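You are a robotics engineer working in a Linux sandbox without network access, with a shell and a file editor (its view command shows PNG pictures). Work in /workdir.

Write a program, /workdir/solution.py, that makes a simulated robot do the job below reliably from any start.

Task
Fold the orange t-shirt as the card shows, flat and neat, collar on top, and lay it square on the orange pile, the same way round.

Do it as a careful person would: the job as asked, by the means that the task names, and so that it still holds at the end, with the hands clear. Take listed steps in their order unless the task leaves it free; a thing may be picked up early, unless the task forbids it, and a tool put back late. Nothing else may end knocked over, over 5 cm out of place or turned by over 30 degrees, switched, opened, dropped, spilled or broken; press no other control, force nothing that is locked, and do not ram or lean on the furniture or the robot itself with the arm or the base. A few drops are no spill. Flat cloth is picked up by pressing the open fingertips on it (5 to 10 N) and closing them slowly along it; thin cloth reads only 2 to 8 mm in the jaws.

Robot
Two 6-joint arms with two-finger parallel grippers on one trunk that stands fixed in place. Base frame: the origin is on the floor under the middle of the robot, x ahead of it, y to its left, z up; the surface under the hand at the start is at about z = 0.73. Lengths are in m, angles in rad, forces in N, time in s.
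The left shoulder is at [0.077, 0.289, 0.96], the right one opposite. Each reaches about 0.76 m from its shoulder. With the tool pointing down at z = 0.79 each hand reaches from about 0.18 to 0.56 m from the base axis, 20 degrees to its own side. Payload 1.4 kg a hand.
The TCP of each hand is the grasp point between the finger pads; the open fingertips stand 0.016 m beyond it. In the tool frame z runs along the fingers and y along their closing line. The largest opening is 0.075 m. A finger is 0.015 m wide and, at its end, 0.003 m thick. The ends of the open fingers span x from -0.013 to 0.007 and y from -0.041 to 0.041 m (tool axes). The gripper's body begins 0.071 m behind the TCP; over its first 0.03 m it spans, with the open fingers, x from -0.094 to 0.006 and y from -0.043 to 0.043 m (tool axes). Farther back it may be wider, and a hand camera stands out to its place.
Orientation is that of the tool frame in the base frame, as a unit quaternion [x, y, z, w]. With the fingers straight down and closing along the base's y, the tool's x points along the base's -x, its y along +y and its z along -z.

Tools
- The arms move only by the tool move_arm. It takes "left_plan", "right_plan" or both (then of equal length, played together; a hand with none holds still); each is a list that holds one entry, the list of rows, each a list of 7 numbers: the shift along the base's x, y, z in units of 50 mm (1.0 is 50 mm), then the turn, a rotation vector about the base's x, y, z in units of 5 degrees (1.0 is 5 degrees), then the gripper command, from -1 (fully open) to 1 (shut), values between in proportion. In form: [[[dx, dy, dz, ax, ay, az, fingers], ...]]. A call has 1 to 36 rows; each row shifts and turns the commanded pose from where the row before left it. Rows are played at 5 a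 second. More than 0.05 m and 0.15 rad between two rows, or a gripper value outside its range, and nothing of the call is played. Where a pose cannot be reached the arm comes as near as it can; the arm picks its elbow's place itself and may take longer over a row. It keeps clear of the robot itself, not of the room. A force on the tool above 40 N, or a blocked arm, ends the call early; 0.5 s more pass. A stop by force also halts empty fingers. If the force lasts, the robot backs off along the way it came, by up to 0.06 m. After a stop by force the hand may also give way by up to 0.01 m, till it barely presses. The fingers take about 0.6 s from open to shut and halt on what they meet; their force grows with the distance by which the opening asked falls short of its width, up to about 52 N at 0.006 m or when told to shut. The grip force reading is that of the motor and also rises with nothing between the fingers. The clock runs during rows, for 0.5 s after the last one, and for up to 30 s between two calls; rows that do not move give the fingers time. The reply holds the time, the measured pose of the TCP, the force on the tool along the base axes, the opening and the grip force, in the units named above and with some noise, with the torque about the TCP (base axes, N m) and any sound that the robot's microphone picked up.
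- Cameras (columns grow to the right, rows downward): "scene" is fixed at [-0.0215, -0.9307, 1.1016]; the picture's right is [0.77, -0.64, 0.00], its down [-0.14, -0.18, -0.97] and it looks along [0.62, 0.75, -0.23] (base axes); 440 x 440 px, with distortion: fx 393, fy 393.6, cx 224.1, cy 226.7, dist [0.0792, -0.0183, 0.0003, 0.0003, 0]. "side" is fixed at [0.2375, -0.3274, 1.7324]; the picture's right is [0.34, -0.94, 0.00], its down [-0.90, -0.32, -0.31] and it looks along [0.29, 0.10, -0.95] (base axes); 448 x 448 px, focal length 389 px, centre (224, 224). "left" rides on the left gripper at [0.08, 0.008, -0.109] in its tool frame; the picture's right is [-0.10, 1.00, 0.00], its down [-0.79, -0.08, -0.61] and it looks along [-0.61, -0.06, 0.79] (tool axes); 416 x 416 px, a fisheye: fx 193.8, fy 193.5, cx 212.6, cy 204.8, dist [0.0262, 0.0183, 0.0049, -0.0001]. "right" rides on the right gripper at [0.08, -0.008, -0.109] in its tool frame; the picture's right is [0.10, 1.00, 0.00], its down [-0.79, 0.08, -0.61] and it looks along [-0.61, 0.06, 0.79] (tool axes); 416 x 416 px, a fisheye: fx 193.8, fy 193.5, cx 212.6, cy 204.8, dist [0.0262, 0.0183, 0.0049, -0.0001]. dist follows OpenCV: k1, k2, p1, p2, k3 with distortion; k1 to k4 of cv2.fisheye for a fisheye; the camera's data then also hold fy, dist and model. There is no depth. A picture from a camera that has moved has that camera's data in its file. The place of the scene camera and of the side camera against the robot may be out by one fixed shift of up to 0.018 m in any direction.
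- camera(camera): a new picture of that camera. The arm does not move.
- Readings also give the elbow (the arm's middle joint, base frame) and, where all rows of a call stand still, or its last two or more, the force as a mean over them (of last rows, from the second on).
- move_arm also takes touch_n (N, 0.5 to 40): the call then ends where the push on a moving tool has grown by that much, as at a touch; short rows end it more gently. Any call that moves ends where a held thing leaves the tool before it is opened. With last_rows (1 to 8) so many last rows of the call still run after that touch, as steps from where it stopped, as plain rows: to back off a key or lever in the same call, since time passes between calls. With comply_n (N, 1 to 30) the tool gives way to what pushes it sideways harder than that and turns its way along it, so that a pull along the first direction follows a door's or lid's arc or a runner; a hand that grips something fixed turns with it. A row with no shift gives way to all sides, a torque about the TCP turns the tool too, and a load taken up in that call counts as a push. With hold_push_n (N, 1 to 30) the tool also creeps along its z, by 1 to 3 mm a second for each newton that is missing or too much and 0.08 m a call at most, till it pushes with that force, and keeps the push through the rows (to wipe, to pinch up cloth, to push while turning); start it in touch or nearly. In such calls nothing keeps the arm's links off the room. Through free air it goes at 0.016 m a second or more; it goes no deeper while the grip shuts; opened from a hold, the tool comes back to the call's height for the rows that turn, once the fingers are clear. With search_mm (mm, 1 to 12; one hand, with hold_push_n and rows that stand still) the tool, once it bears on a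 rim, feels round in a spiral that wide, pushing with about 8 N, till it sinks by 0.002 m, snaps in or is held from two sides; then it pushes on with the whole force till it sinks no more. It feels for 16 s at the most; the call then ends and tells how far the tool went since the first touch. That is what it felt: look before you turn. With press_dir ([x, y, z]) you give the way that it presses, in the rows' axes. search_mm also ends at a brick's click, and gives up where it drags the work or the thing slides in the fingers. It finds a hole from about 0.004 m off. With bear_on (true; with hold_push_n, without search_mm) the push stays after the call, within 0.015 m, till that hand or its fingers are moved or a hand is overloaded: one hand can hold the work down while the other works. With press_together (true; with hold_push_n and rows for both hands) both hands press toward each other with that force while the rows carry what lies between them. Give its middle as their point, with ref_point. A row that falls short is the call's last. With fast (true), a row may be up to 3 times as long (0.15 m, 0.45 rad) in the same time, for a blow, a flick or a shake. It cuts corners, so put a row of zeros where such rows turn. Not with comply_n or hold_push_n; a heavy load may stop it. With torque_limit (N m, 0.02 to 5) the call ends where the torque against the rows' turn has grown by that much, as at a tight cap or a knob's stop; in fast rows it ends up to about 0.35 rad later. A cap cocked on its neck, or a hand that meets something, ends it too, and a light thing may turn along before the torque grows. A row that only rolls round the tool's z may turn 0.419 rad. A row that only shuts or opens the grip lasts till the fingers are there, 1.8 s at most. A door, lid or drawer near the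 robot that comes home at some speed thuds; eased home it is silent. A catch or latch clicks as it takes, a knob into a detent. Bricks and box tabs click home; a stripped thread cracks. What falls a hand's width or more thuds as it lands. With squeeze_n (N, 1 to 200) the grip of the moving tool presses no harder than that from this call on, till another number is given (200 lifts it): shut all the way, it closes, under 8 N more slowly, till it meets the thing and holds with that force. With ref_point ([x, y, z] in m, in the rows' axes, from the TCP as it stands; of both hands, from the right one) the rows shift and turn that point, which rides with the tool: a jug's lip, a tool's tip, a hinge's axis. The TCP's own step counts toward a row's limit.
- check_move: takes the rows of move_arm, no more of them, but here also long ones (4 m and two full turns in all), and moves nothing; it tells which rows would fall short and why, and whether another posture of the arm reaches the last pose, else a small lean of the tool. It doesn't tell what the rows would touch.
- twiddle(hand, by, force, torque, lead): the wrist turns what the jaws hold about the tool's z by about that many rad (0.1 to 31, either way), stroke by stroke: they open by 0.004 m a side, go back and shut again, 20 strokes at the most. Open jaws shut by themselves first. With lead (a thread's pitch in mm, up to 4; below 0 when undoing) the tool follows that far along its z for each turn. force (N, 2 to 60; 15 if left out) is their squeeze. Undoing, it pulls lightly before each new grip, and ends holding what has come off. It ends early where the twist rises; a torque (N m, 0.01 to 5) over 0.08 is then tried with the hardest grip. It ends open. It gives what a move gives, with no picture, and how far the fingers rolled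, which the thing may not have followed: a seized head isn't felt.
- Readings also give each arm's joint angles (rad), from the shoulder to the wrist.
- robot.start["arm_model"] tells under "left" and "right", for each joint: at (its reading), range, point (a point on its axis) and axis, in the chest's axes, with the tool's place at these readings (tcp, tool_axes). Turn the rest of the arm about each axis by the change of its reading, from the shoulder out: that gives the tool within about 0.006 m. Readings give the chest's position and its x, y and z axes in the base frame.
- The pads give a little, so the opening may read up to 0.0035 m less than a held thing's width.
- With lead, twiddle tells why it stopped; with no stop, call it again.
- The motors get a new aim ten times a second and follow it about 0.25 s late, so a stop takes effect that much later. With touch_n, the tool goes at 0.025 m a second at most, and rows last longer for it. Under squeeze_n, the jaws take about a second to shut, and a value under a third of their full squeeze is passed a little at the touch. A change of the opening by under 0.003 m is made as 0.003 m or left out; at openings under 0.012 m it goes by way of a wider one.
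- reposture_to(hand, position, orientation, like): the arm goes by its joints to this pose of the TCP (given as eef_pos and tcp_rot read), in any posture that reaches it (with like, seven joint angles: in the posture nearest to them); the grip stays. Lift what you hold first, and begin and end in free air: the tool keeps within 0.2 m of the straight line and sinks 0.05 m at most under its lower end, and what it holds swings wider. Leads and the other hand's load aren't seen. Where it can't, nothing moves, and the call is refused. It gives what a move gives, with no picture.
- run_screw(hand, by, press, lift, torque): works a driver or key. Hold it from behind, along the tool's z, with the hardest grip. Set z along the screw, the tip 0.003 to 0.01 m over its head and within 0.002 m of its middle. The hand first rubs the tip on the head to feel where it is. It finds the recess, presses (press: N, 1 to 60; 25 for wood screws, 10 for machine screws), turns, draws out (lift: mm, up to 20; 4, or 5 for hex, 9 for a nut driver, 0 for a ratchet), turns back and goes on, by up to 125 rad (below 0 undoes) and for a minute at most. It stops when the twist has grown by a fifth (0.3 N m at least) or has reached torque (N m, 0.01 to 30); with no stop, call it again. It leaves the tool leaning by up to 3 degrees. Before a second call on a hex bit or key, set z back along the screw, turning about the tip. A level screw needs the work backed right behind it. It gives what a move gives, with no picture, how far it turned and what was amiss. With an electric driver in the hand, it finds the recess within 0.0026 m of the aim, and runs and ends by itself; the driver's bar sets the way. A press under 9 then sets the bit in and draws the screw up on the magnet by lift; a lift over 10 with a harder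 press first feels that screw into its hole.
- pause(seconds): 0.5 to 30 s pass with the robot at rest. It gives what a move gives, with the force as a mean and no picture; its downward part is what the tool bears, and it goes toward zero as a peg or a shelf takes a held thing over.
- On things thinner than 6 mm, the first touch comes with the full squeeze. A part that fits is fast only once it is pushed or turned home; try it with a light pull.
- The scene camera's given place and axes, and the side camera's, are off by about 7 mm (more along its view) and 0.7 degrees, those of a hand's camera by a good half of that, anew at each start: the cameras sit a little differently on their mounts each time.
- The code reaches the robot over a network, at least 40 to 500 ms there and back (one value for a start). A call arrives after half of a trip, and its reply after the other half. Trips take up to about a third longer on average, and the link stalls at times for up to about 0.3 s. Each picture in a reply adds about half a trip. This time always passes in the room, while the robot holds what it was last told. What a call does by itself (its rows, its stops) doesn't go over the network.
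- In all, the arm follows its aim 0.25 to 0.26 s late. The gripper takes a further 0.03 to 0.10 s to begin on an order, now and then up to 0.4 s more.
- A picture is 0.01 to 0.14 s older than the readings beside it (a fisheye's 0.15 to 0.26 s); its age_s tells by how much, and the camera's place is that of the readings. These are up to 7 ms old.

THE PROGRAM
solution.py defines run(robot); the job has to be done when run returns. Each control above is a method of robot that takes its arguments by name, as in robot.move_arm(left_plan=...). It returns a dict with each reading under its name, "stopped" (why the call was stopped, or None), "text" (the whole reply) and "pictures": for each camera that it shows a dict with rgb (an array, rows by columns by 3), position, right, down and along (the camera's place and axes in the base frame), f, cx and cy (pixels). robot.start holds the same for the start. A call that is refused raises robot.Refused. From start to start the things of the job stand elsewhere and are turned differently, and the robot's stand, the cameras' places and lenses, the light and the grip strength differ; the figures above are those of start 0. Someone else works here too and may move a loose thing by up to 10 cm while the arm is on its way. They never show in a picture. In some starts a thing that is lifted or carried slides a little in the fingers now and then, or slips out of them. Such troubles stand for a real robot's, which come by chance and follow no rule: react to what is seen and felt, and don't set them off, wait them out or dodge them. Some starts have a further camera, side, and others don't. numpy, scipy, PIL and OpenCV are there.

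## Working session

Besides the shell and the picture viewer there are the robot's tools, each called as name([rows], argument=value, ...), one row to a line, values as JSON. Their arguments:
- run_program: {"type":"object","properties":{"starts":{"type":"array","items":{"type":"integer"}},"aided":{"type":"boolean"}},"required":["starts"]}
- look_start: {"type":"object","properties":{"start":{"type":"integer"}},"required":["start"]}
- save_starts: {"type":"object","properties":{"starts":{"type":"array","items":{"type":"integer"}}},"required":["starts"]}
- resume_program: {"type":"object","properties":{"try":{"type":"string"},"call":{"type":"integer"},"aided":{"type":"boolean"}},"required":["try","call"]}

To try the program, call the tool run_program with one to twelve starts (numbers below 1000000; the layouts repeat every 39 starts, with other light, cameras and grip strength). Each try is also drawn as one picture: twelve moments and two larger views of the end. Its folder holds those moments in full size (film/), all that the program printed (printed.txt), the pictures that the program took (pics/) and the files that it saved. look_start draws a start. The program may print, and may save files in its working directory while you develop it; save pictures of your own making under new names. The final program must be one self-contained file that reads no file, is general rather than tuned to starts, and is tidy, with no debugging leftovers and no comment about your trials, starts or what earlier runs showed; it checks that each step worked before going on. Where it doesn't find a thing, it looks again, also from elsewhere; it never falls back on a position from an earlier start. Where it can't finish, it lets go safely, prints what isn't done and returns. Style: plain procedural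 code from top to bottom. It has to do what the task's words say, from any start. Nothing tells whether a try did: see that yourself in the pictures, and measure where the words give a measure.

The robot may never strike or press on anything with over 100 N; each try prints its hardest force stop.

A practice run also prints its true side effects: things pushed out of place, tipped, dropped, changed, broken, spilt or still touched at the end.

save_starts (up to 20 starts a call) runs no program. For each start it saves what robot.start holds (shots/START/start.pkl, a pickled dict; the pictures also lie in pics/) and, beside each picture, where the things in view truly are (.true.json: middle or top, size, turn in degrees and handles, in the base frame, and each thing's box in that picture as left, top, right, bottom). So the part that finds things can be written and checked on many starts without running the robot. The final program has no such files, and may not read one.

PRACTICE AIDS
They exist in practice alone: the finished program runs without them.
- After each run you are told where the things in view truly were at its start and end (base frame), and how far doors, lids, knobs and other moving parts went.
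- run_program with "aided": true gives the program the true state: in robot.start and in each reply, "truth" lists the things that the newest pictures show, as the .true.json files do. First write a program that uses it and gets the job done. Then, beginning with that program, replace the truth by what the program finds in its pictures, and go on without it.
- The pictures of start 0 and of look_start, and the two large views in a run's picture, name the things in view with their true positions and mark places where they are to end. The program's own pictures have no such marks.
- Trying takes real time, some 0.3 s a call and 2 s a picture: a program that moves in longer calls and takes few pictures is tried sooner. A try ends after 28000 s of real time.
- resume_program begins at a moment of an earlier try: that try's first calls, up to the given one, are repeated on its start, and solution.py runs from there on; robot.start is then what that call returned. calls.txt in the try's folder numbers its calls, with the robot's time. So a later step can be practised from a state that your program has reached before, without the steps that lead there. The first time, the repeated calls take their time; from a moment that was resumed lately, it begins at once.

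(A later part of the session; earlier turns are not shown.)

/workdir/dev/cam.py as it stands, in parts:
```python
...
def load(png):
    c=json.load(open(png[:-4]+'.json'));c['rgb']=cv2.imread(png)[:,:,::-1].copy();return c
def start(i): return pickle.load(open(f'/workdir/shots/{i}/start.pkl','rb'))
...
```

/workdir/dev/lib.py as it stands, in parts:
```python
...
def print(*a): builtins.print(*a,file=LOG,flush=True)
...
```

```bash
cd /workdir; cat dev/kin.py dev/cam.py dev/fitcam.py dev/fitjoint2.py dev/tips.py dev/e_cal.py dev/e1.py dev/sheet.py; ls runs runs/* | head -80
```

```text
import numpy as np
from scipy.spatial.transform import Rotation as Rot
from scipy.optimize import least_squares
CH=np.array([0,0,0.96])
def fk(m,q,links=False):
    R=np.eye(3);t=np.zeros(3);pts=[]
    for i in range(7):
        a=np.array(m['axis'][i]);p=np.array(m['point'][i])
        pts.append(R@p+t+CH)
        if not a.any(): continue
        Ri=Rot.from_rotvec(a/np.linalg.norm(a)*(q[i]-m['at'][i])).as_matrix()
        t=R@(p-Ri@p)+t;R=R@Ri
    out=R@np.array(m['tcp'])+t+CH,R@np.array(m['tool_axes']).T
    return out+(pts,) if links else out
IDX=[0,1,3,4,5,6]
def ik(m,p,R,q0=None,w=0.2):
    q0=np.array(m['at'] if q0 is None else q0,float)
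    lo=np.array(m['range'])[IDX,0];hi=np.array(m['range'])[IDX,1]
    def f(x):
        q=np.zeros(7);q[IDX]=x
        pp,RR=fk(m,q)
        return np.r_[pp-p,w*Rot.from_matrix(RR@R.T).as_rotvec()]
    r=least_squares(f,np.clip(q0[IDX],lo+1e-3,hi-1e-3),bounds=(lo,hi))
    q=np.zeros(7);q[IDX]=r.x
    return q,np.linalg.norm(r.fun[:3]),np.linalg.norm(r.fun[3:])/w
import numpy as np,cv2,json,pickle,glob
def project(c,P):
    P=np.asarray(P,float)
    A=np.array([c['right'],c['down'],c['along']]);d=(P-np.array(c['position']))@A.T
    x,y,z=d[...,0],d[...,1],d[...,2]
    fx=c['f'];fy=c.get('fy',fx)
    if c.get('model')=='fisheye':
        r=np.hypot(x,y)+1e-12;t=np.arctan2(r,z);k=c['dist'];t2=t*t
        s=t*(1+t2*(k[0]+t2*(k[1]+t2*(k[2]+t2*k[3]))))/r;u,v=x*s,y*s
    else:
        z=np.maximum(z,1e-3);u,v=x/z,y/z
        if 'dist' in c:
            k1,k2,p1,p2,k3=c['dist'];r2=np.minimum(u*u+v*v,1.5);s=1+r2*(k1+r2*(k2+r2*k3))
            u,v=u*s+2*p1*u*v+p2*(r2+2*u*u),v*s+p1*(r2+2*v*v)+2*p2*u*v
    return np.stack([fx*u+c['cx'],fy*v+c['cy']],-1)
def top(c,z=0.732,x=(0.0,1.0),y=(-0.8,0.7),res=0.002,grid=True):
    xs=np.arange(x[1],x[0],-res);ys=np.arange(y[1],y[0],-res)
    X,Y=np.meshgrid(xs,ys,indexing='ij')
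    uv=project(c,np.stack([X,Y,np.full_like(X,z)],-1)).astype(np.float32)
    im=cv2.remap(c['rgb'],uv[...,0]-0.5,uv[...,1]-0.5,cv2.INTER_CUBIC)
    if grid:
        o=im.copy()
        for g in np.arange(np.ceil(x[0]*10)/10,x[1],0.1):
            r=int(round((x[1]-g)/res));cv2.line(o,(0,r),(im.shape[1],r),(0,255,255),1);cv2.putText(im,'%.1f'%g,(2,r-2),0,0.4,(0,0,255),1)
        for g in np.arange(np.ceil(y[0]*10)/10,y[1],0.1):
            r=int(round((y[1]-g)/res));cv2.line(o,(r,0),(r,im.shape[0]),(0,255,255),1);cv2.putText(im,'%.1f'%g,(r+2,12),0,0.4,(0,0,255),1)
        im=cv2.addWeighted(im,0.7,o,0.3,0)
    return im
def load(png):
    c=json.load(open(png[:-4]+'.json'));c['rgb']=cv2.imread(png)[:,:,::-1].copy();return c
def start(i): return pickle.load(open(f'/workdir/shots/{i}/start.pkl','rb'))
def truth(i):
    th={}
    for f in glob.glob(f'/workdir/shots/{i}/pics/*.true.json'):
        for t in json.load(open(f))['things']: th[(t['name'],tuple(t['centre']))]=t
    return list(th.values())
from cam import *
from scipy.optimize import least_squares
from scipy.spatial.transform import Rotation as Rot
from scipy.spatial import cKDTree
np.set_printoptions(precision=1,suppress=True,linewidth=200)
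HALF=[(0,0),(0,.182),(.297,.182),(.281,.218),(.383,.279),(.455,.155),(.487,.072),(.50,.058),(.488,.04),(.484,0)]
OUT=np.array(HALF+[(x,-y) for x,y in HALF[-2::-1]])
def dens(P,step=0.001):
    o=[]
    for a,b in zip(P[:-1],P[1:]):
        n=max(1,int(np.linalg.norm(b-a)/step));o.append(a+(b-a)*np.arange(n)[:,None]/n)
    return np.vstack(o)
def rays(c,uv):
    d=(np.asarray(uv,float)-[c['cx'],c['cy']])/[c['f'],c.get('fy',c['f'])]
    if c.get('model')=='fisheye':
        r=np.linalg.norm(d,axis=-1);t=r.copy();k=c['dist']
        for _ in range(20): t2=t*t;t=r/(1+t2*(k[0]+t2*(k[1]+t2*(k[2]+t2*k[3]))))
        return np.concatenate([d*(np.sin(t)/r)[...,None],np.cos(t)[...,None]],-1)
    if 'dist' in c: d=cv2.undistortPoints(d.reshape(-1,1,2),np.eye(3),np.array(c['dist'])).reshape(d.shape)
    return np.concatenate([d,np.ones_like(d[...,:1])],-1)
def edges(c):
    im=c['rgb'].astype(np.float32);R,G,B=im[...,0],im[...,1],im[...,2]
    o=((R-B)/(R+8)>0.45)&(R>50)&(R>1.15*G)
    dark=cv2.dilate(((im.max(-1)<60)&~o).astype(np.uint8),np.ones((7,7)))>0
    cs,_=cv2.findContours(cv2.resize(o.astype(np.uint8)*255,None,fx=4,fy=4,interpolation=cv2.INTER_LINEAR)//128,cv2.RETR_EXTERNAL,cv2.CHAIN_APPROX_NONE)
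    p=(max(cs,key=cv2.contourArea)[::4,0]+0.5)/4
    return p[~dark[p[:,1].astype(int),p[:,0].astype(int)]]
if __name__=='__main__':
  for i in list(range(20))+list(range(39,45)):
    s=start(i);t=[t for t in truth(i) if t['name']=='orange t-shirt'][0]
    o=np.mean(t['own_corners'][:2],0)[:2];tree=cKDTree(dens(OUT)+o);line='%2d'%i
    for h in ('left','right'):
        c=s['pictures'][h];A=np.array([c['right'],c['down'],c['along']]);d=rays(c,edges(c))@A
        def f(x):
            dd=Rot.from_rotvec(x[:3]).apply(d);p=c['position']+x[3:]
            return tree.query((p+dd*((0.733-p[2])/dd[:,2])[:,None])[:,:2])[0]
        x=np.zeros(6)
        for fs in (0.02,0.005,0.002): r=least_squares(f,x,loss='cauchy',f_scale=fs,diff_step=None,x_scale=0.01);x=r.x
        tcp=np.array(s[h+'_eef_pos']);dt=c['position']+x[3:]+Rot.from_rotvec(x[:3]).apply(tcp-c['position'])-tcp
        line+=' | rot %s cam %s tcp %s res %.1f'%(np.degrees(x[:3]),x[3:]*1e3,dt*1e3,np.median(r.fun)*1e3)
    print(line)
from fitcam import *
from kin import *
import sys
from scipy.ndimage import map_coordinates, distance_transform_edt
def edges_all(c):
    im=c['rgb'].astype(np.float32);R,G,B=im[...,0],im[...,1],im[...,2]
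    o=((R-B)/(R+8)>0.45)&(R>50)&(R>1.15*G)
    dark=cv2.dilate(((im.max(-1)<75)&~o).astype(np.uint8),np.ones((7,7)))>0
    cs,_=cv2.findContours(cv2.resize(o.astype(np.uint8)*255,None,fx=4,fy=4,interpolation=cv2.INTER_LINEAR)//128,cv2.RETR_EXTERNAL,cv2.CHAIN_APPROX_NONE)
    out=[]
    for k in cs:
        if cv2.contourArea(k)<16*300: continue
        p=(k[::8,0]+0.5)/4;p=p[~dark[p[:,1].astype(int),p[:,0].astype(int)]]
        r=np.hypot(p[:,0]-c['cx'],p[:,1]-c['cy'])
        out.append(p[(r<215)&(p.min(1)>3)&(p.max(1)<412)])
    return out
g=np.zeros((1600,1600),np.uint8);cv2.fillPoly(g,[np.round(((OUT+[0.15,0.4])/0.0005)[:,::-1]).astype(np.int32)],1)
SD=(distance_transform_edt(1-g)-distance_transform_edt(g))*0.0005
def sd(P): return map_coordinates(SD,((P+[0.15,0.4])/0.0005).T,order=1,mode='nearest')
def grav(m,q):
    p,R,pts=fk(m,q,True);pts=np.array(pts)
    com=[((pts[1]+pts[3])/2,1.3,1),((pts[3]+pts[4])/2,1.0,3),(pts[5],0.45,4),(pts[6],0.4,5),(p+R@[-0.04,0,-0.08],0.7,6)]
    tau=np.zeros(7)
    for j in IDX:
        dq=np.zeros(7);dq[j]=1e-4;ax=Rot.from_matrix(fk(m,q+dq)[1]@R.T).as_rotvec()/1e-4
        tau[j]=sum(np.cross(c-pts[j],[0,0,-9.81*w])@ax for c,w,k in com if k>=j)
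    return tau
DATA={}
for i in (5,14,16):
    s=start(i);t=[t for t in truth(i) if t['name']=='orange t-shirt'][0]
    o=np.mean(t['own_corners'][:2],0)[:2]
    log=pickle.load(open(f'/workdir/runs/004_start{i}/cal.pkl','rb'))
    for h in ('left','right'):
        m=s['arm_model'][h];c=s['pictures'][h];Rt=Rot.from_quat(s[h+'_tcp_rot']).as_matrix()
        A=np.array([c['right'],c['down'],c['along']]).T;MR=Rt.T@A;Mt=Rt.T@(c['position']-s[h+'_eef_pos'])
        V=[]
        for hh,r in log:
            if hh!=h: continue
            c=r['pictures'][h];A=np.array([c['right'],c['down'],c['along']]).T;R=Rot.from_matrix(A@MR.T).as_matrix();p=c['position']-R@Mt
            q,e1,e2=ik(m,p,R);ds=[]
            for e in edges_all(c):
                if len(e)<5: continue
                d=rays(c,e);dd=d@A.T;P=(c['position']+dd*((0.733-c['position'][2])/np.minimum(dd[:,2],-0.05))[:,None])[:,:2]
                if np.median(np.abs(sd(P-o)))<0.06 and P[:,1].mean()>o[1]-0.27: ds.append(d)
            if ds and len(np.vstack(ds))>60: V.append((q,p,R,np.vstack(ds),grav(m,q),fk(m,q)))
        DATA[i,h]=(m,MR,Mt,V,o)
def res(pc,Rc,d,o):
    dd=d@Rc.T;k=(0.733-pc[2])/np.minimum(dd[:,2],-0.05)
    return sd((pc+dd*k[:,None])[:,:2]-o)*0.3/k*np.minimum(1,-dd[:,2]*1.5)
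if __name__=='__main__':
  for key,(m,MR,Mt,V,o) in DATA.items():
    def pose(x,v):
        q,p,R,d,tau,(p0,R0)=v;dq=np.zeros(7);dq[IDX]=x[:6];dq[[1,3,4]]+=x[15:18]*tau[[1,3,4]]
        p1,R1=fk(m,q+dq);pp,RR=p1-p0+p+x[12:15],R1@R0.T@R
        return pp+RR@(Mt+x[6:9]),RR@Rot.from_rotvec(x[9:12]).as_matrix()@MR
    x=np.zeros(18);W=np.r_[[0.03]*6,[0.5]*3,[0.3]*3,[0.05]*3,[0.2]*3]
    for fs in (0.02,0.005,0.002):
        r=least_squares(lambda x:np.concatenate([res(*pose(x,v),v[3],o) for v in V]+[x*W]),x,loss='cauchy',f_scale=fs,x_scale=0.01,max_nfev=30);x=r.x
    print(key,'dq',np.degrees(x[:6]),'mount',x[6:9]*1e3,np.degrees(x[9:12]),'shift',x[12:15]*1e3,'compl mrad/Nm',x[15:]*1e3)
    print('    res',np.array([np.median(np.abs(res(*pose(x,v),v[3],o)))*1e3 for v in V]))
from fitcam import *
import sys
np.set_printoptions(precision=4,suppress=True)
crops=[]
for h in ('left','right'):
    T=[]
    for i in list(range(20))+list(range(39,59)):
        s=start(i);c=s['pictures'][h];Rt=Rot.from_quat(s[h+'_tcp_rot']).as_matrix()
        A=np.array([c['right'],c['down'],c['along']]).T;MR=Rt.T@A;Mt=Rt.T@(c['position']-s[h+'_eef_pos'])
        row=[]
        for sg in (-1,1):
            uv=project(c,s[h+'_eef_pos']+Rt@[0.007,sg*0.039,0.016]);u,v=np.round(uv).astype(int)
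            w=cv2.resize(c['rgb'][v-20:v+20,u-20:u+20],None,fx=4,fy=4,interpolation=cv2.INTER_CUBIC)
            g=w.max(-1).astype(float);m=g<0.5*(np.percentile(g,3)+np.percentile(g,40))
            n,lab=cv2.connectedComponents(m.astype(np.uint8));k=np.bincount(lab[-1][lab[-1]>0]).argmax()
            vv,uu=np.nonzero(lab==k);top_=vv<=vv.min()+3
            tip=np.array([uu[top_].mean()+.5,vv.min()])/4+[u-20,v-20]
            d=MR@rays(c,tip[None])[0];row+=list(Mt+d*(0.016-Mt[2])/d[2])[:2]
            if i<6: cv2.circle(w,(int(uu[top_].mean()),int(vv.min())),2,(0,255,0),-1);cv2.circle(w,tuple(((uv-[u-20,v-20])*4).astype(int)),2,(0,0,255),-1);crops.append(w)
        T.append(row)
    T=np.array(T);print(h,Mt,Rot.from_matrix(MR).as_rotvec(),'\n',np.median(T,0),T.std(0),'sep',np.median(T[:,3]-T[:,1]),(T[:,3]-T[:,1]).std())
cv2.imwrite('/tmp/s.png',np.vstack([np.hstack(crops[:12]),np.hstack(crops[12:])])[:,:,::-1])
def run(robot):
    init(robot);log=[]
    P=[(0.35,0.2,1.0,0,0),(0.3,0.3,0.95,0,-20),(0.45,0.25,1.1,0,20),(0.55,0.15,0.9,0,30),(0.45,0.15,0.85,45,10),(0.35,0.15,0.9,60,0),(0.4,0.3,0.95,-70,0),(0.35,0.15,0.9,-110,0),(0.45,0.35,0.9,-30,0),(0.3,0.4,1.0,-60,0),(0.55,0.15,1.05,0,40),(0.3,0.15,0.85,0,0),(0.35,0.2,1.0,0,0)]
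    def shot(hs):
        for h in hs:
            r=snap(h)[0];log.append((h,r))
    for x,y,z,yaw,tilt in P:
        move({h:[((x,s*y,z),tool(s*yaw,tilt,azim(h,(x,s*y))))] for h,s in zip(HANDS,(1,-1))},rest=2);shot(HANDS)
    for h,s,o in (('left',1,'right'),('right',-1,'left')):
        move({o:[((0.3,-s*0.42,1.0),tool())],h:[((0.35,s*0.1,1.0),tool())]})
        for x,y,z,yaw,tilt in [(0.35,-0.05,0.95,0,0),(0.3,-0.15,0.9,-60,20),(0.45,-0.1,0.9,-30,30),(0.3,0.0,0.9,-110,0),(0.35,0.1,1.0,0,0)]:
            move({h:[((x,s*y,z),tool(s*yaw,tilt,azim(h,(x,s*y))))]},rest=2);shot([h])
    print(log[0][1].keys())
    pickle.dump([(h,dict(r)) for h,r in log],open('cal.pkl','wb'))
ZT=0.749
def arc(p0,p1,hgt,n=8,z1=0.757):
    p0=np.array(p0[:2]);p1=np.array(p1[:2])
    return [np.r_[p0+(p1-p0)*(1-np.cos(a))/2,ZT+(z1-ZT)*a/np.pi+hgt*np.sin(a)] for a in np.linspace(0,np.pi,n+1)[1:]]
def approach(T,w):
    move({h:[((p[0],p[1],0.83),R,g_of(w)),((p[0],p[1],0.765),R)] for h,(p,R) in T.items()},speed=0.25,rest=1)
    move({h:[((p[0],p[1],0.758),R)] for h,(p,R) in T.items()},rest=1)
def release(hs,w=0.03):
    move({h:[(pos(h),None,g_of(w)),(pos(h),None),(pos(h),None),(pos(h)+[0,0,0.08],None)] for h in hs})
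def fold(T,w=0.04):
    approach({h:(t[0],t[2]) for h,t in T.items()},w);snap(*T)
    pinch(list(T),w,wait=4);snap(*T)
    move({h:[(p,None) for p in arc(t[0],t[1],t[3])] for h,t in T.items()},speed=0.15);snap(*T,'scene')
    release(list(T));snap(*T)
def run(robot):
    init(robot)
    k=int(re.search(r'start(\d+)',os.getcwd()).group(1))//39
    if k==0:
        fold({'right':((0.27,-0.18),(0.27,-0.035),tool(),0.06),'left':((0.42,0.18),(0.42,0.035),tool(),0.06)})
        park();snap('side','left','right')
        fold({'right':((0.51,-0.243),(0.51,0.033),tool(30),0.11)})
        park();snap('side','left','right')
    if k==1:
        fold({'left':((0.27,-0.18),(0.27,-0.035),tool(0,15),0.06),'right':((0.51,-0.243),(0.51,0.033),tool(0,20),0.11)})
        park();snap('side','left','right')
        fold({'right':((0.27,0.18),(0.27,0.035),tool(0,15),0.06),'left':((0.51,0.243),(0.51,-0.033),tool(0,20),0.11)})
        park();snap('side','left','right')
    if k in(2,3):
        if k==2: T={h:((0.60,s*0.16),tool(0,30)) for h,s in zip(HANDS,(1,-1))}
        else: T={h:((0.607,s*0.18),tool(-s*60,25,-s*60)) for h,s in zip(HANDS,(1,-1))}
        approach(T,0.04);snap(*T);pinch(list(T),0.04,wait=4);snap(*T)
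        y=0.15 if k==2 else 0.17
        yaw=0 if k==2 else -60
        move({h:[((0.58,0.03+s*y,0.9),tool(s*yaw,45)),((0.62,0.03+s*y,1.15),tool(s*yaw,70)),((0.70,0.03+s*y,1.22),tool(s*yaw,88))] for h,s in zip(HANDS,(1,-1))},rest=3);snap('scene','side')
        move({h:[((0.60,0.03+s*y,1.07),tool(s*yaw,55)),((0.42,0.03+s*y,0.89),tool(s*yaw,10)),((0.30,0.03+s*y,0.79),tool(s*yaw,-15)),((0.26,0.03+s*y,0.76),tool(s*yaw,-25))] for h,s in zip(HANDS,(1,-1))},rest=1);snap('scene','side')
        release(HANDS);park();snap('side','left','right')
    if k==4:
        fold({'right':((0.3,-0.18),(0.3,-0.14),tool(),0.02),'left':((0.3,0.18),(0.3,0.09),tool(),0.04)})
        park();snap('side','left','right')
        fold({'right':((0.48,-0.12),(0.48,-0.12),tool(0,15),0.03),'left':((0.48,0.12),(0.48,0.12),tool(0,15),0.03)},0.075)
        park();snap('side','left','right')
import sys,cv2,numpy as np,os
def sheet(files,out,cols=4,size=480):
    ims=[]
    for f in files:
        im=cv2.imread(f);s=size/max(im.shape[:2]);im=cv2.resize(im,None,fx=s,fy=s,interpolation=cv2.INTER_CUBIC if s>1 else cv2.INTER_AREA)
        c=np.zeros((size,size,3),np.uint8);c[:im.shape[0],:im.shape[1]]=im[:size,:size]
        cv2.putText(c,os.path.basename(f)[:-4],(5,18),0,0.55,(0,255,255),2);ims.append(c)
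    while len(ims)%cols: ims.append(np.zeros_like(ims[0]))
    cv2.imwrite(out,np.vstack([np.hstack(ims[i:i+cols]) for i in range(0,len(ims),cols)]))
if __name__=='__main__':
    sheet(sys.argv[3:],'/tmp/s.png',int(sys.argv[1]),int(sys.argv[2]))
runs:
002_start0
004_start14
004_start16
004_start5
005_start4
005_start43
006_start121
006_start160
006_start4
006_start43
006_start82

runs/002_start0:
calls.txt
film
film.png
pics
printed.txt
solution.py

runs/004_start14:
cal.pkl
calls.txt
film
film.png
pics
printed.txt
solution.py

runs/004_start16:
cal.pkl
calls.txt
film
film.png
pics
printed.txt
solution.py

runs/004_start5:
cal.pkl
calls.txt
film
film.png
pics
printed.txt
solution.py

runs/005_start4:
film
film.png
log.txt
pics
printed.txt
solution.py

runs/005_start43:
film
film.png
log.txt
pics
printed.txt
solution.py

runs/006_start121:
calls.txt
film
film.png
log.txt
pics
printed.txt
solution.py

runs/006_start160:
calls.txt
film
film.png
log.txt
pics
printed.txt
```

```bash
cd /workdir; ls start0/pics pics; python3 dev/sheet.py 2 600 start0/pics/000_scene.png start0/pics/000_side.png start0/pics/000_left.png start0/pics/000_right.png; cat shots/0/pics/*side*.true.json | head -c 3500; python3 -c "
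import pickle
s=pickle.load(open('shots/0/start.pkl','rb'));print(s.keys());print(s['arm_model'])"
```

```text
pics:

start0/pics:
000_left.json
000_left.png
000_right.json
000_right.png
000_scene.json
000_scene.png
000_side.json
000_side.png
{"time_s": 0.0, "things": [{"name": "orange t-shirt", "centre": [0.484, -0.05, 0.732], "corners": [[0.224, -0.232, 0.733], [0.611, -0.325, 0.733], [0.611, 0.224, 0.733], [0.224, 0.132, 0.732]], "top_z": 0.737, "own_corners": [[0.224, 0.132, 0.732], [0.224, -0.232, 0.733], [0.611, -0.325, 0.733], [0.611, 0.224, 0.733]], "lies_open": 1.0, "neck": [0.708, -0.05, 0.732], "box": [58, 139, 275, 338]}, {"name": "folded orange t-shirt", "centre": [0.345, -0.417, 0.761], "size": [0.215, 0.244, 0.021], "yaw": -88.0, "tilt": 0, "foot_top_z": [0.751, 0.771], "box": [229, 262, 327, 375]}, {"name": "folded orange t-shirt", "centre": [0.342, -0.413, 0.74], "size": [0.215, 0.244, 0.021], "yaw": -91.0, "tilt": 0, "foot_top_z": [0.728, 0.752], "box": [225, 265, 298, 377]}]}dict_keys(['stopped', 'text', 'time', 'left_eef_pos', 'left_tcp_rot', 'left_force', 'left_moment', 'left_grip_width', 'left_finger_force', 'left_joint angles', 'left_elbow', 'right_eef_pos', 'right_tcp_rot', 'right_force', 'right_moment', 'right_grip_width', 'right_finger_force', 'right_joint angles', 'right_elbow', 'chest position', 'chest axes', 'pictures', 'arm_model'])
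{'left': {'at': [0.5901, 0.35099, 0.0, 1.41791, 1.36502, 1.5605, 0.5805], 'range': [[-2.58309, 3.01942], [-1.53589, 2.05949], [0.0, 0.0], [0.03491, 3.05433], [-1.53589, 1.53589], [0.03491, 3.10669], [-2.05949, 2.05949]], 'point': [[0.06, 0.3, -0.0409], [0.0766, 0.2889, 0.0], [0.0766, 0.2889, 0.0], [0.152, 0.2384, 0.2479], [0.3614, 0.0981, 0.2585], [0.3947, 0.0759, 0.1848], [0.3619, 0.0974, 0.1492]], 'axis': [[0.0, 0.0, -1.0], [0.5564, 0.8309, 0.0], [0.0, 0.0, 0.0], [0.5564, 0.8309, 0.0], [0.5564, 0.8309, 0.0], [0.8309, -0.5564, 0.0077], [-0.0007, 0.0129, 0.9999]], 'slides': [False, False, False, False, False, False, False], 'tcp': [0.318, 0.0961, 0.0182], 'tool_axes': [[-1.0, 0.0095, -0.0008], [0.0095, 0.9999, -0.0129], [0.0007, -0.0129, -0.9999]]}, 'right': {'at': [0.49812, 0.20228, 0.0, 1.58825, 1.34862, 1.56102, 0.49637], 'range': [[-2.58309, 3.01942], [-1.53589, 2.05949], [0.0, 0.0], [0.03491, 3.05433], [-1.53589, 1.53589], [0.03491, 3.10669], [-2.05949, 2.05949]], 'point': [[0.06, -0.3, -0.0409], [0.0776, -0.2904, 0.0], [0.0776, -0.2904, 0.0], [0.1242, -0.2651, 0.2586], [0.3457, -0.1446, 0.2638], [0.3806, -0.1257, 0.1899], [0.3458, -0.1442, 0.1545]], 'axis': [[0.0, 0.0, 1.0], [-0.4778, 0.8785, 0.0], [0.0, 0.0, 0.0], [-0.4778, 0.8785, 0.0], [-0.4778, 0.8785, 0.0], [-0.8785, -0.4778, -0.0024], [-0.0025, 0.0097, -1.0]], 'slides': [False, False, False, False, False, False, False], 'tcp': [0.3015, -0.143, 0.0236], 'tool_axes': [[-1.0, -0.0018, 0.0025], [-0.0017, 1.0, 0.0097], [-0.0025, 0.0097, -1.0]]}}
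```

View /tmp/s.png

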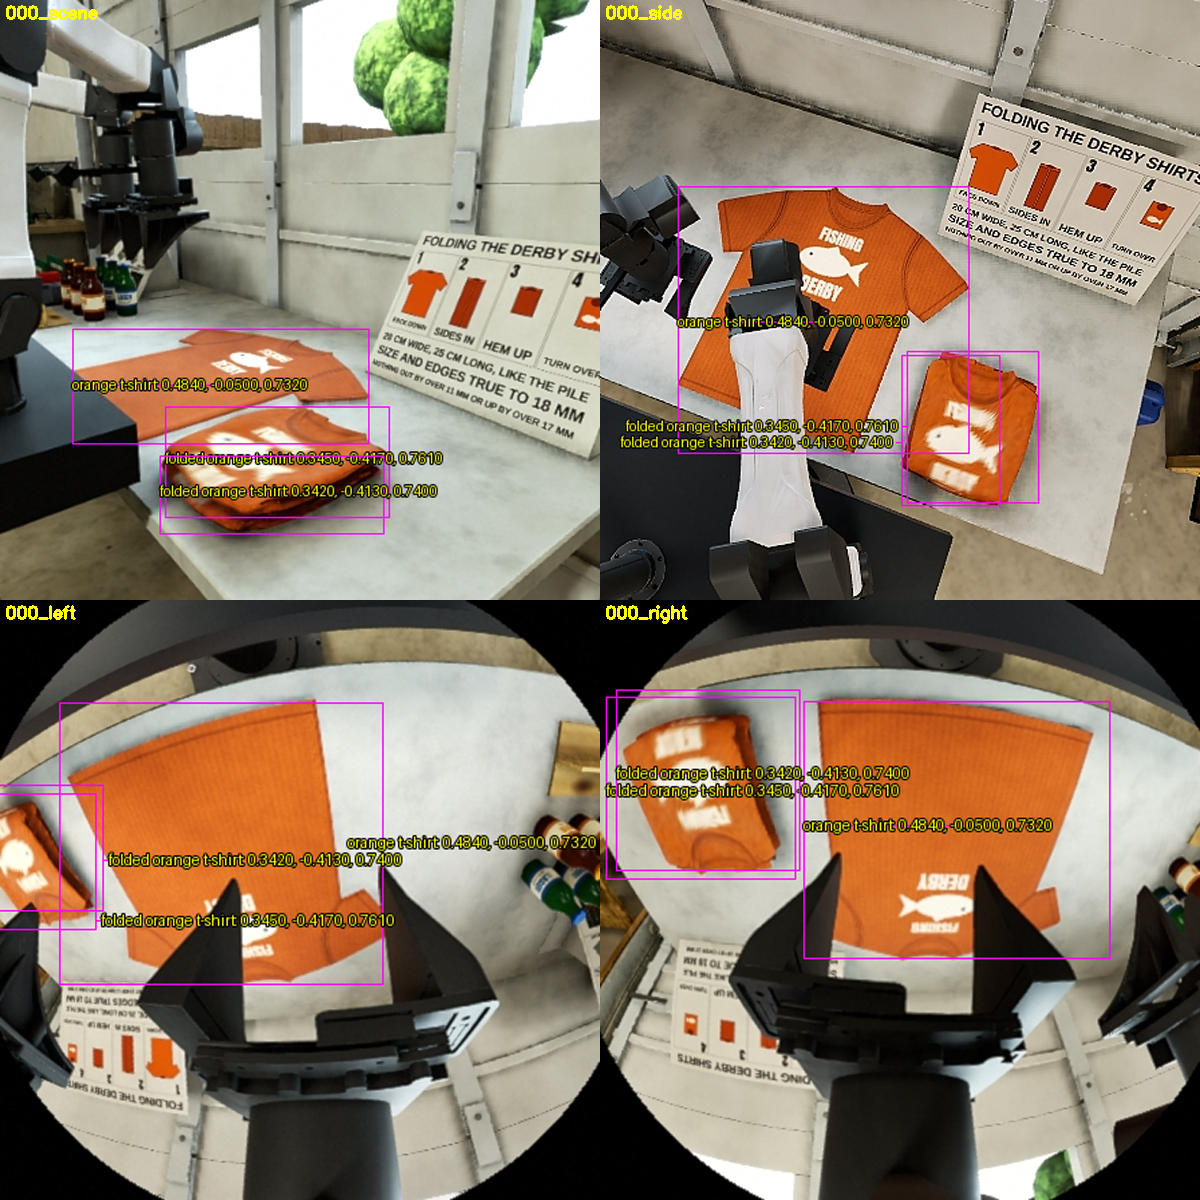

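View /workdir/runs/006_start121/film.png

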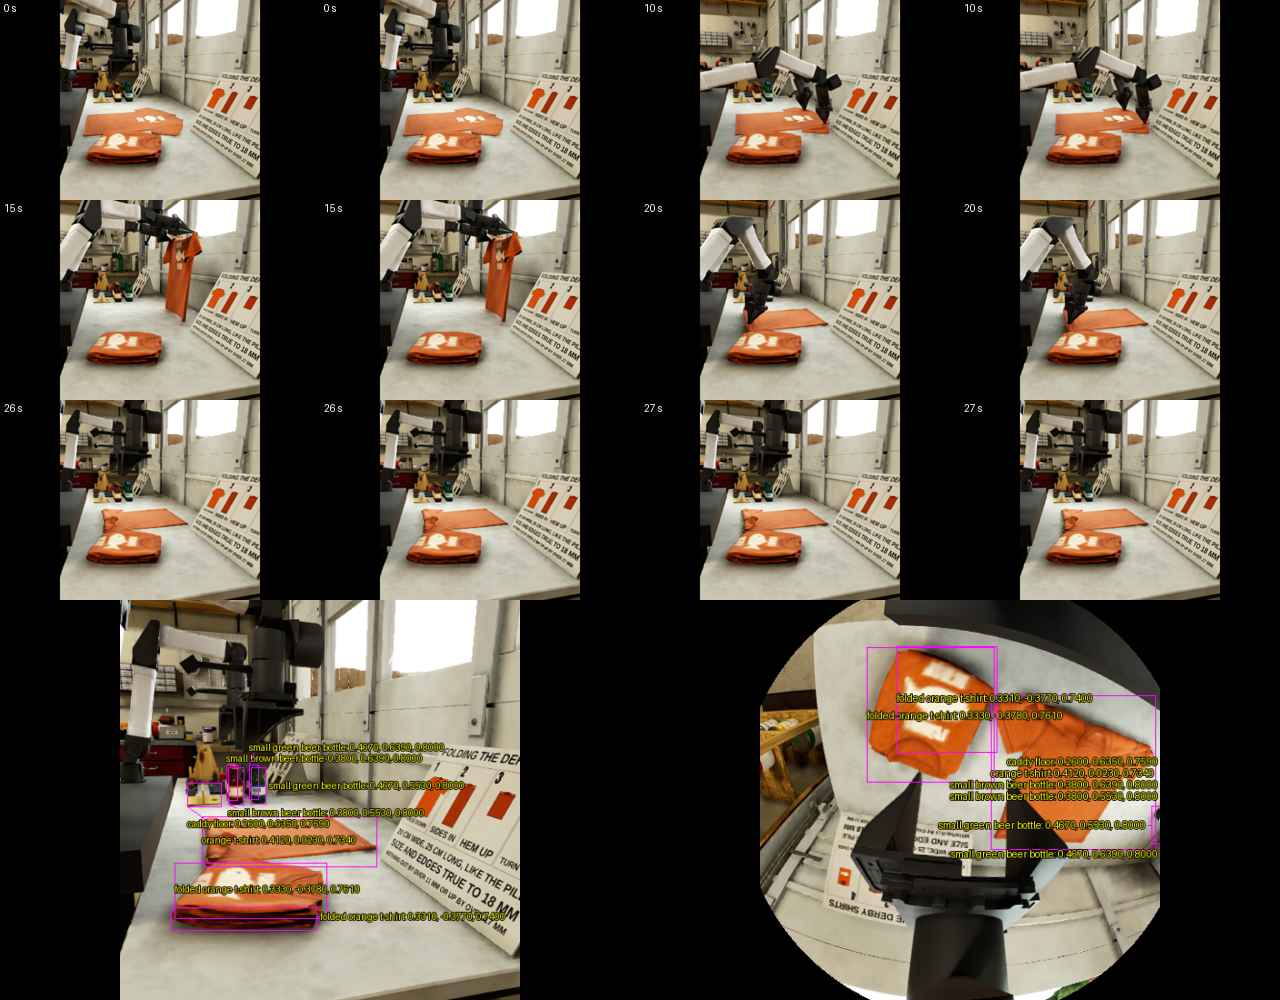

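```bash
cd /workdir; cat runs/006_start121/log.txt | cut -c1-260; ls runs/006_start121/pics | grep png; head -30 runs/006_start121/calls.txt | cut -c1-200; python3 - <<'E'
import pickle,numpy as np
for i in list(range(20))+list(range(39,59)):
    s=pickle.load(open(f'shots/{i}/start.pkl','rb'))
    if i%6==0: print(i,s['chest position'],s['chest axes'][0],s['left_eef_pos'],s['right_eef_pos'],list(s['pictures']))
print(s['pictures']['left'].keys())
E
python3 dev/sheet.py 3 520 $(ls runs/006_start121/pics/*.png | tail -7 | head -6)
```

```text
move       t=3.0 wall=4 l [0.6068 0.1796 0.7772] F[-0.7, 0.1, 0.8] w0.0399 r [ 0.6089 -0.1794  0.7772] F[1.7, -0.4, 1.8] w0.0399 
move       t=4.1 wall=6 l [0.6072 0.1783 0.7557] F[-3.8, 0.0, 2.1] w0.0399 r [ 0.6074 -0.1781  0.7571] F[-3.8, -0.4, 0.8] w0.0399 
   truth [[0.174, 0.182, 0.732], [0.174, -0.182, 0.733], [0.561, -0.275, 0.733], [0.561, 0.274, 0.733]] neck [0.658, 0.0, 0.732] top 0.737 open 1.0
pinch      t=10.1 wall=70 l [0.6341 0.1643 0.7483] F[-6.8, 2.3, 7.9] w0.0027 r [ 0.6342 -0.1653  0.7482] F[-8.8, -2.5, 7.5] w0.0020 
   truth [[0.22, 0.181, 0.732], [0.22, -0.184, 0.732], [0.616, -0.263, 0.734], [0.614, 0.264, 0.733]] neck [0.697, -0.001, 0.732] top 0.746 open 1.0
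move       t=14.9 wall=138 l [0.6736 0.1971 1.1716] F[-6.4, 1.1, -3.8] w0.0024 r [ 0.6728 -0.136   1.1742] F[-7.1, -3.3, -4.1] w0.0017 
   truth [[0.649, 0.203, 0.741], [0.642, -0.152, 0.746], [0.696, -0.196, 1.103], [0.721, 0.238, 1.096]] neck [0.738, 0.03, 1.145] top 1.179 open 0.19
move       t=19.8 wall=189 l [0.2764 0.2004 0.7718] F[-0.1, 0.5, 0.7] w0.0024 r [ 0.2752 -0.1393  0.7715] F[0.3, 1.5, 1.9] w0.0017 
   truth [[0.662, 0.207, 0.732], [0.66, -0.151, 0.735], [0.286, -0.239, 0.748], [0.332, 0.261, 0.757]] neck [0.318, 0.027, 0.743] top 0.778 open 0.87
move       t=22.3 wall=212 l [0.2709 0.203  0.8419] F[0.3, 0.8, -1.4] w0.0303 r [ 0.2699 -0.1432  0.8387] F[-0.2, -0.7, -1.2] w0.0298 
move       t=23.4 wall=213 l [0.2756 0.2013 0.9182] F[0.2, 0.6, 0.2] w0.0303 r [ 0.2742 -0.1407  0.9142] F[0.5, -0.8, -0.1] w0.0298 
move       t=25.9 wall=216 l [0.3211 0.299  1.0027] F[-0.4, -0.1, -2.3] w0.0750 r [ 0.3229 -0.3     1.0046] F[-1.3, 0.5, -3.0] w0.0750 
   truth [[0.657, 0.208, 0.732], [0.66, -0.152, 0.734], [0.28, -0.241, 0.738], [0.276, 0.284, 0.743]] neck [0.321, 0.017, 0.736] top 0.771 open 0.89
000_left.png
000_right.png
000_scene.png
000_side.png
003_left.png
004_right.png
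007_left.png
008_right.png
010_scene.png
011_side.png
013_scene.png
014_side.png
019_side.png
020_left.png
021_right.png
1 3.0 s move_arm
2 4.1 s move_arm
3 4.4 s camera
4 4.6 s camera
5 10.1 s move_arm
6 10.2 s camera
7 10.5 s camera
8 14.9 s move_arm
9 15.1 s camera
10 15.4 s camera
11 19.8 s move_arm
12 19.9 s camera
13 20.2 s camera
14 22.3 s move_arm
15 23.4 s move_arm
16 25.9 s move_arm
17 26.1 s camera
18 26.4 s camera
19 26.7 s camera
0 [0.0, 0.0001, 0.96] [1.0, -0.0004, 0.0] [0.3184, 0.096, 0.9782] [0.3014, -0.1431, 0.9837] ['scene', 'right', 'left', 'side']
6 [-0.0, -0.0001, 0.9602] [1.0, -0.0004, 0.0] [0.3183, 0.1086, 0.9419] [0.2987, -0.149, 0.9988] ['scene', 'right', 'left', 'side']
12 [-0.0001, 0.0002, 0.9602] [1.0, -0.0004, 0.0] [0.3673, 0.1488, 0.9421] [0.2957, -0.1526, 0.9652] ['scene', 'right', 'left', 'side']
18 [0.0, -0.0001, 0.9599] [1.0, -0.0004, 0.0] [0.3656, 0.1421, 0.9419] [0.291, -0.1623, 1.0169] ['scene', 'right', 'left', 'side']
42 [-0.0, 0.0, 0.9601] [1.0, 0.0, 0.0] [0.3349, 0.2592, 1.0004] [0.2702, -0.0356, 0.9631] ['scene', 'right', 'left', 'side']
48 [-0.0, -0.0003, 0.9601] [1.0, -0.0004, 0.0] [0.2561, 0.0905, 1.0162] [0.2975, -0.1493, 1.0048] ['scene', 'right', 'left', 'side']
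54 [0.0001, -0.0, 0.96] [1.0, -0.0004, 0.0] [0.3595, 0.1659, 0.9423] [0.3081, -0.1274, 0.9632] ['scene', 'right', 'left', 'side']
dict_keys(['position', 'right', 'down', 'along', 'f', 'cx', 'cy', 'fy', 'dist', 'model', 'age_s', 'rgb'])
```

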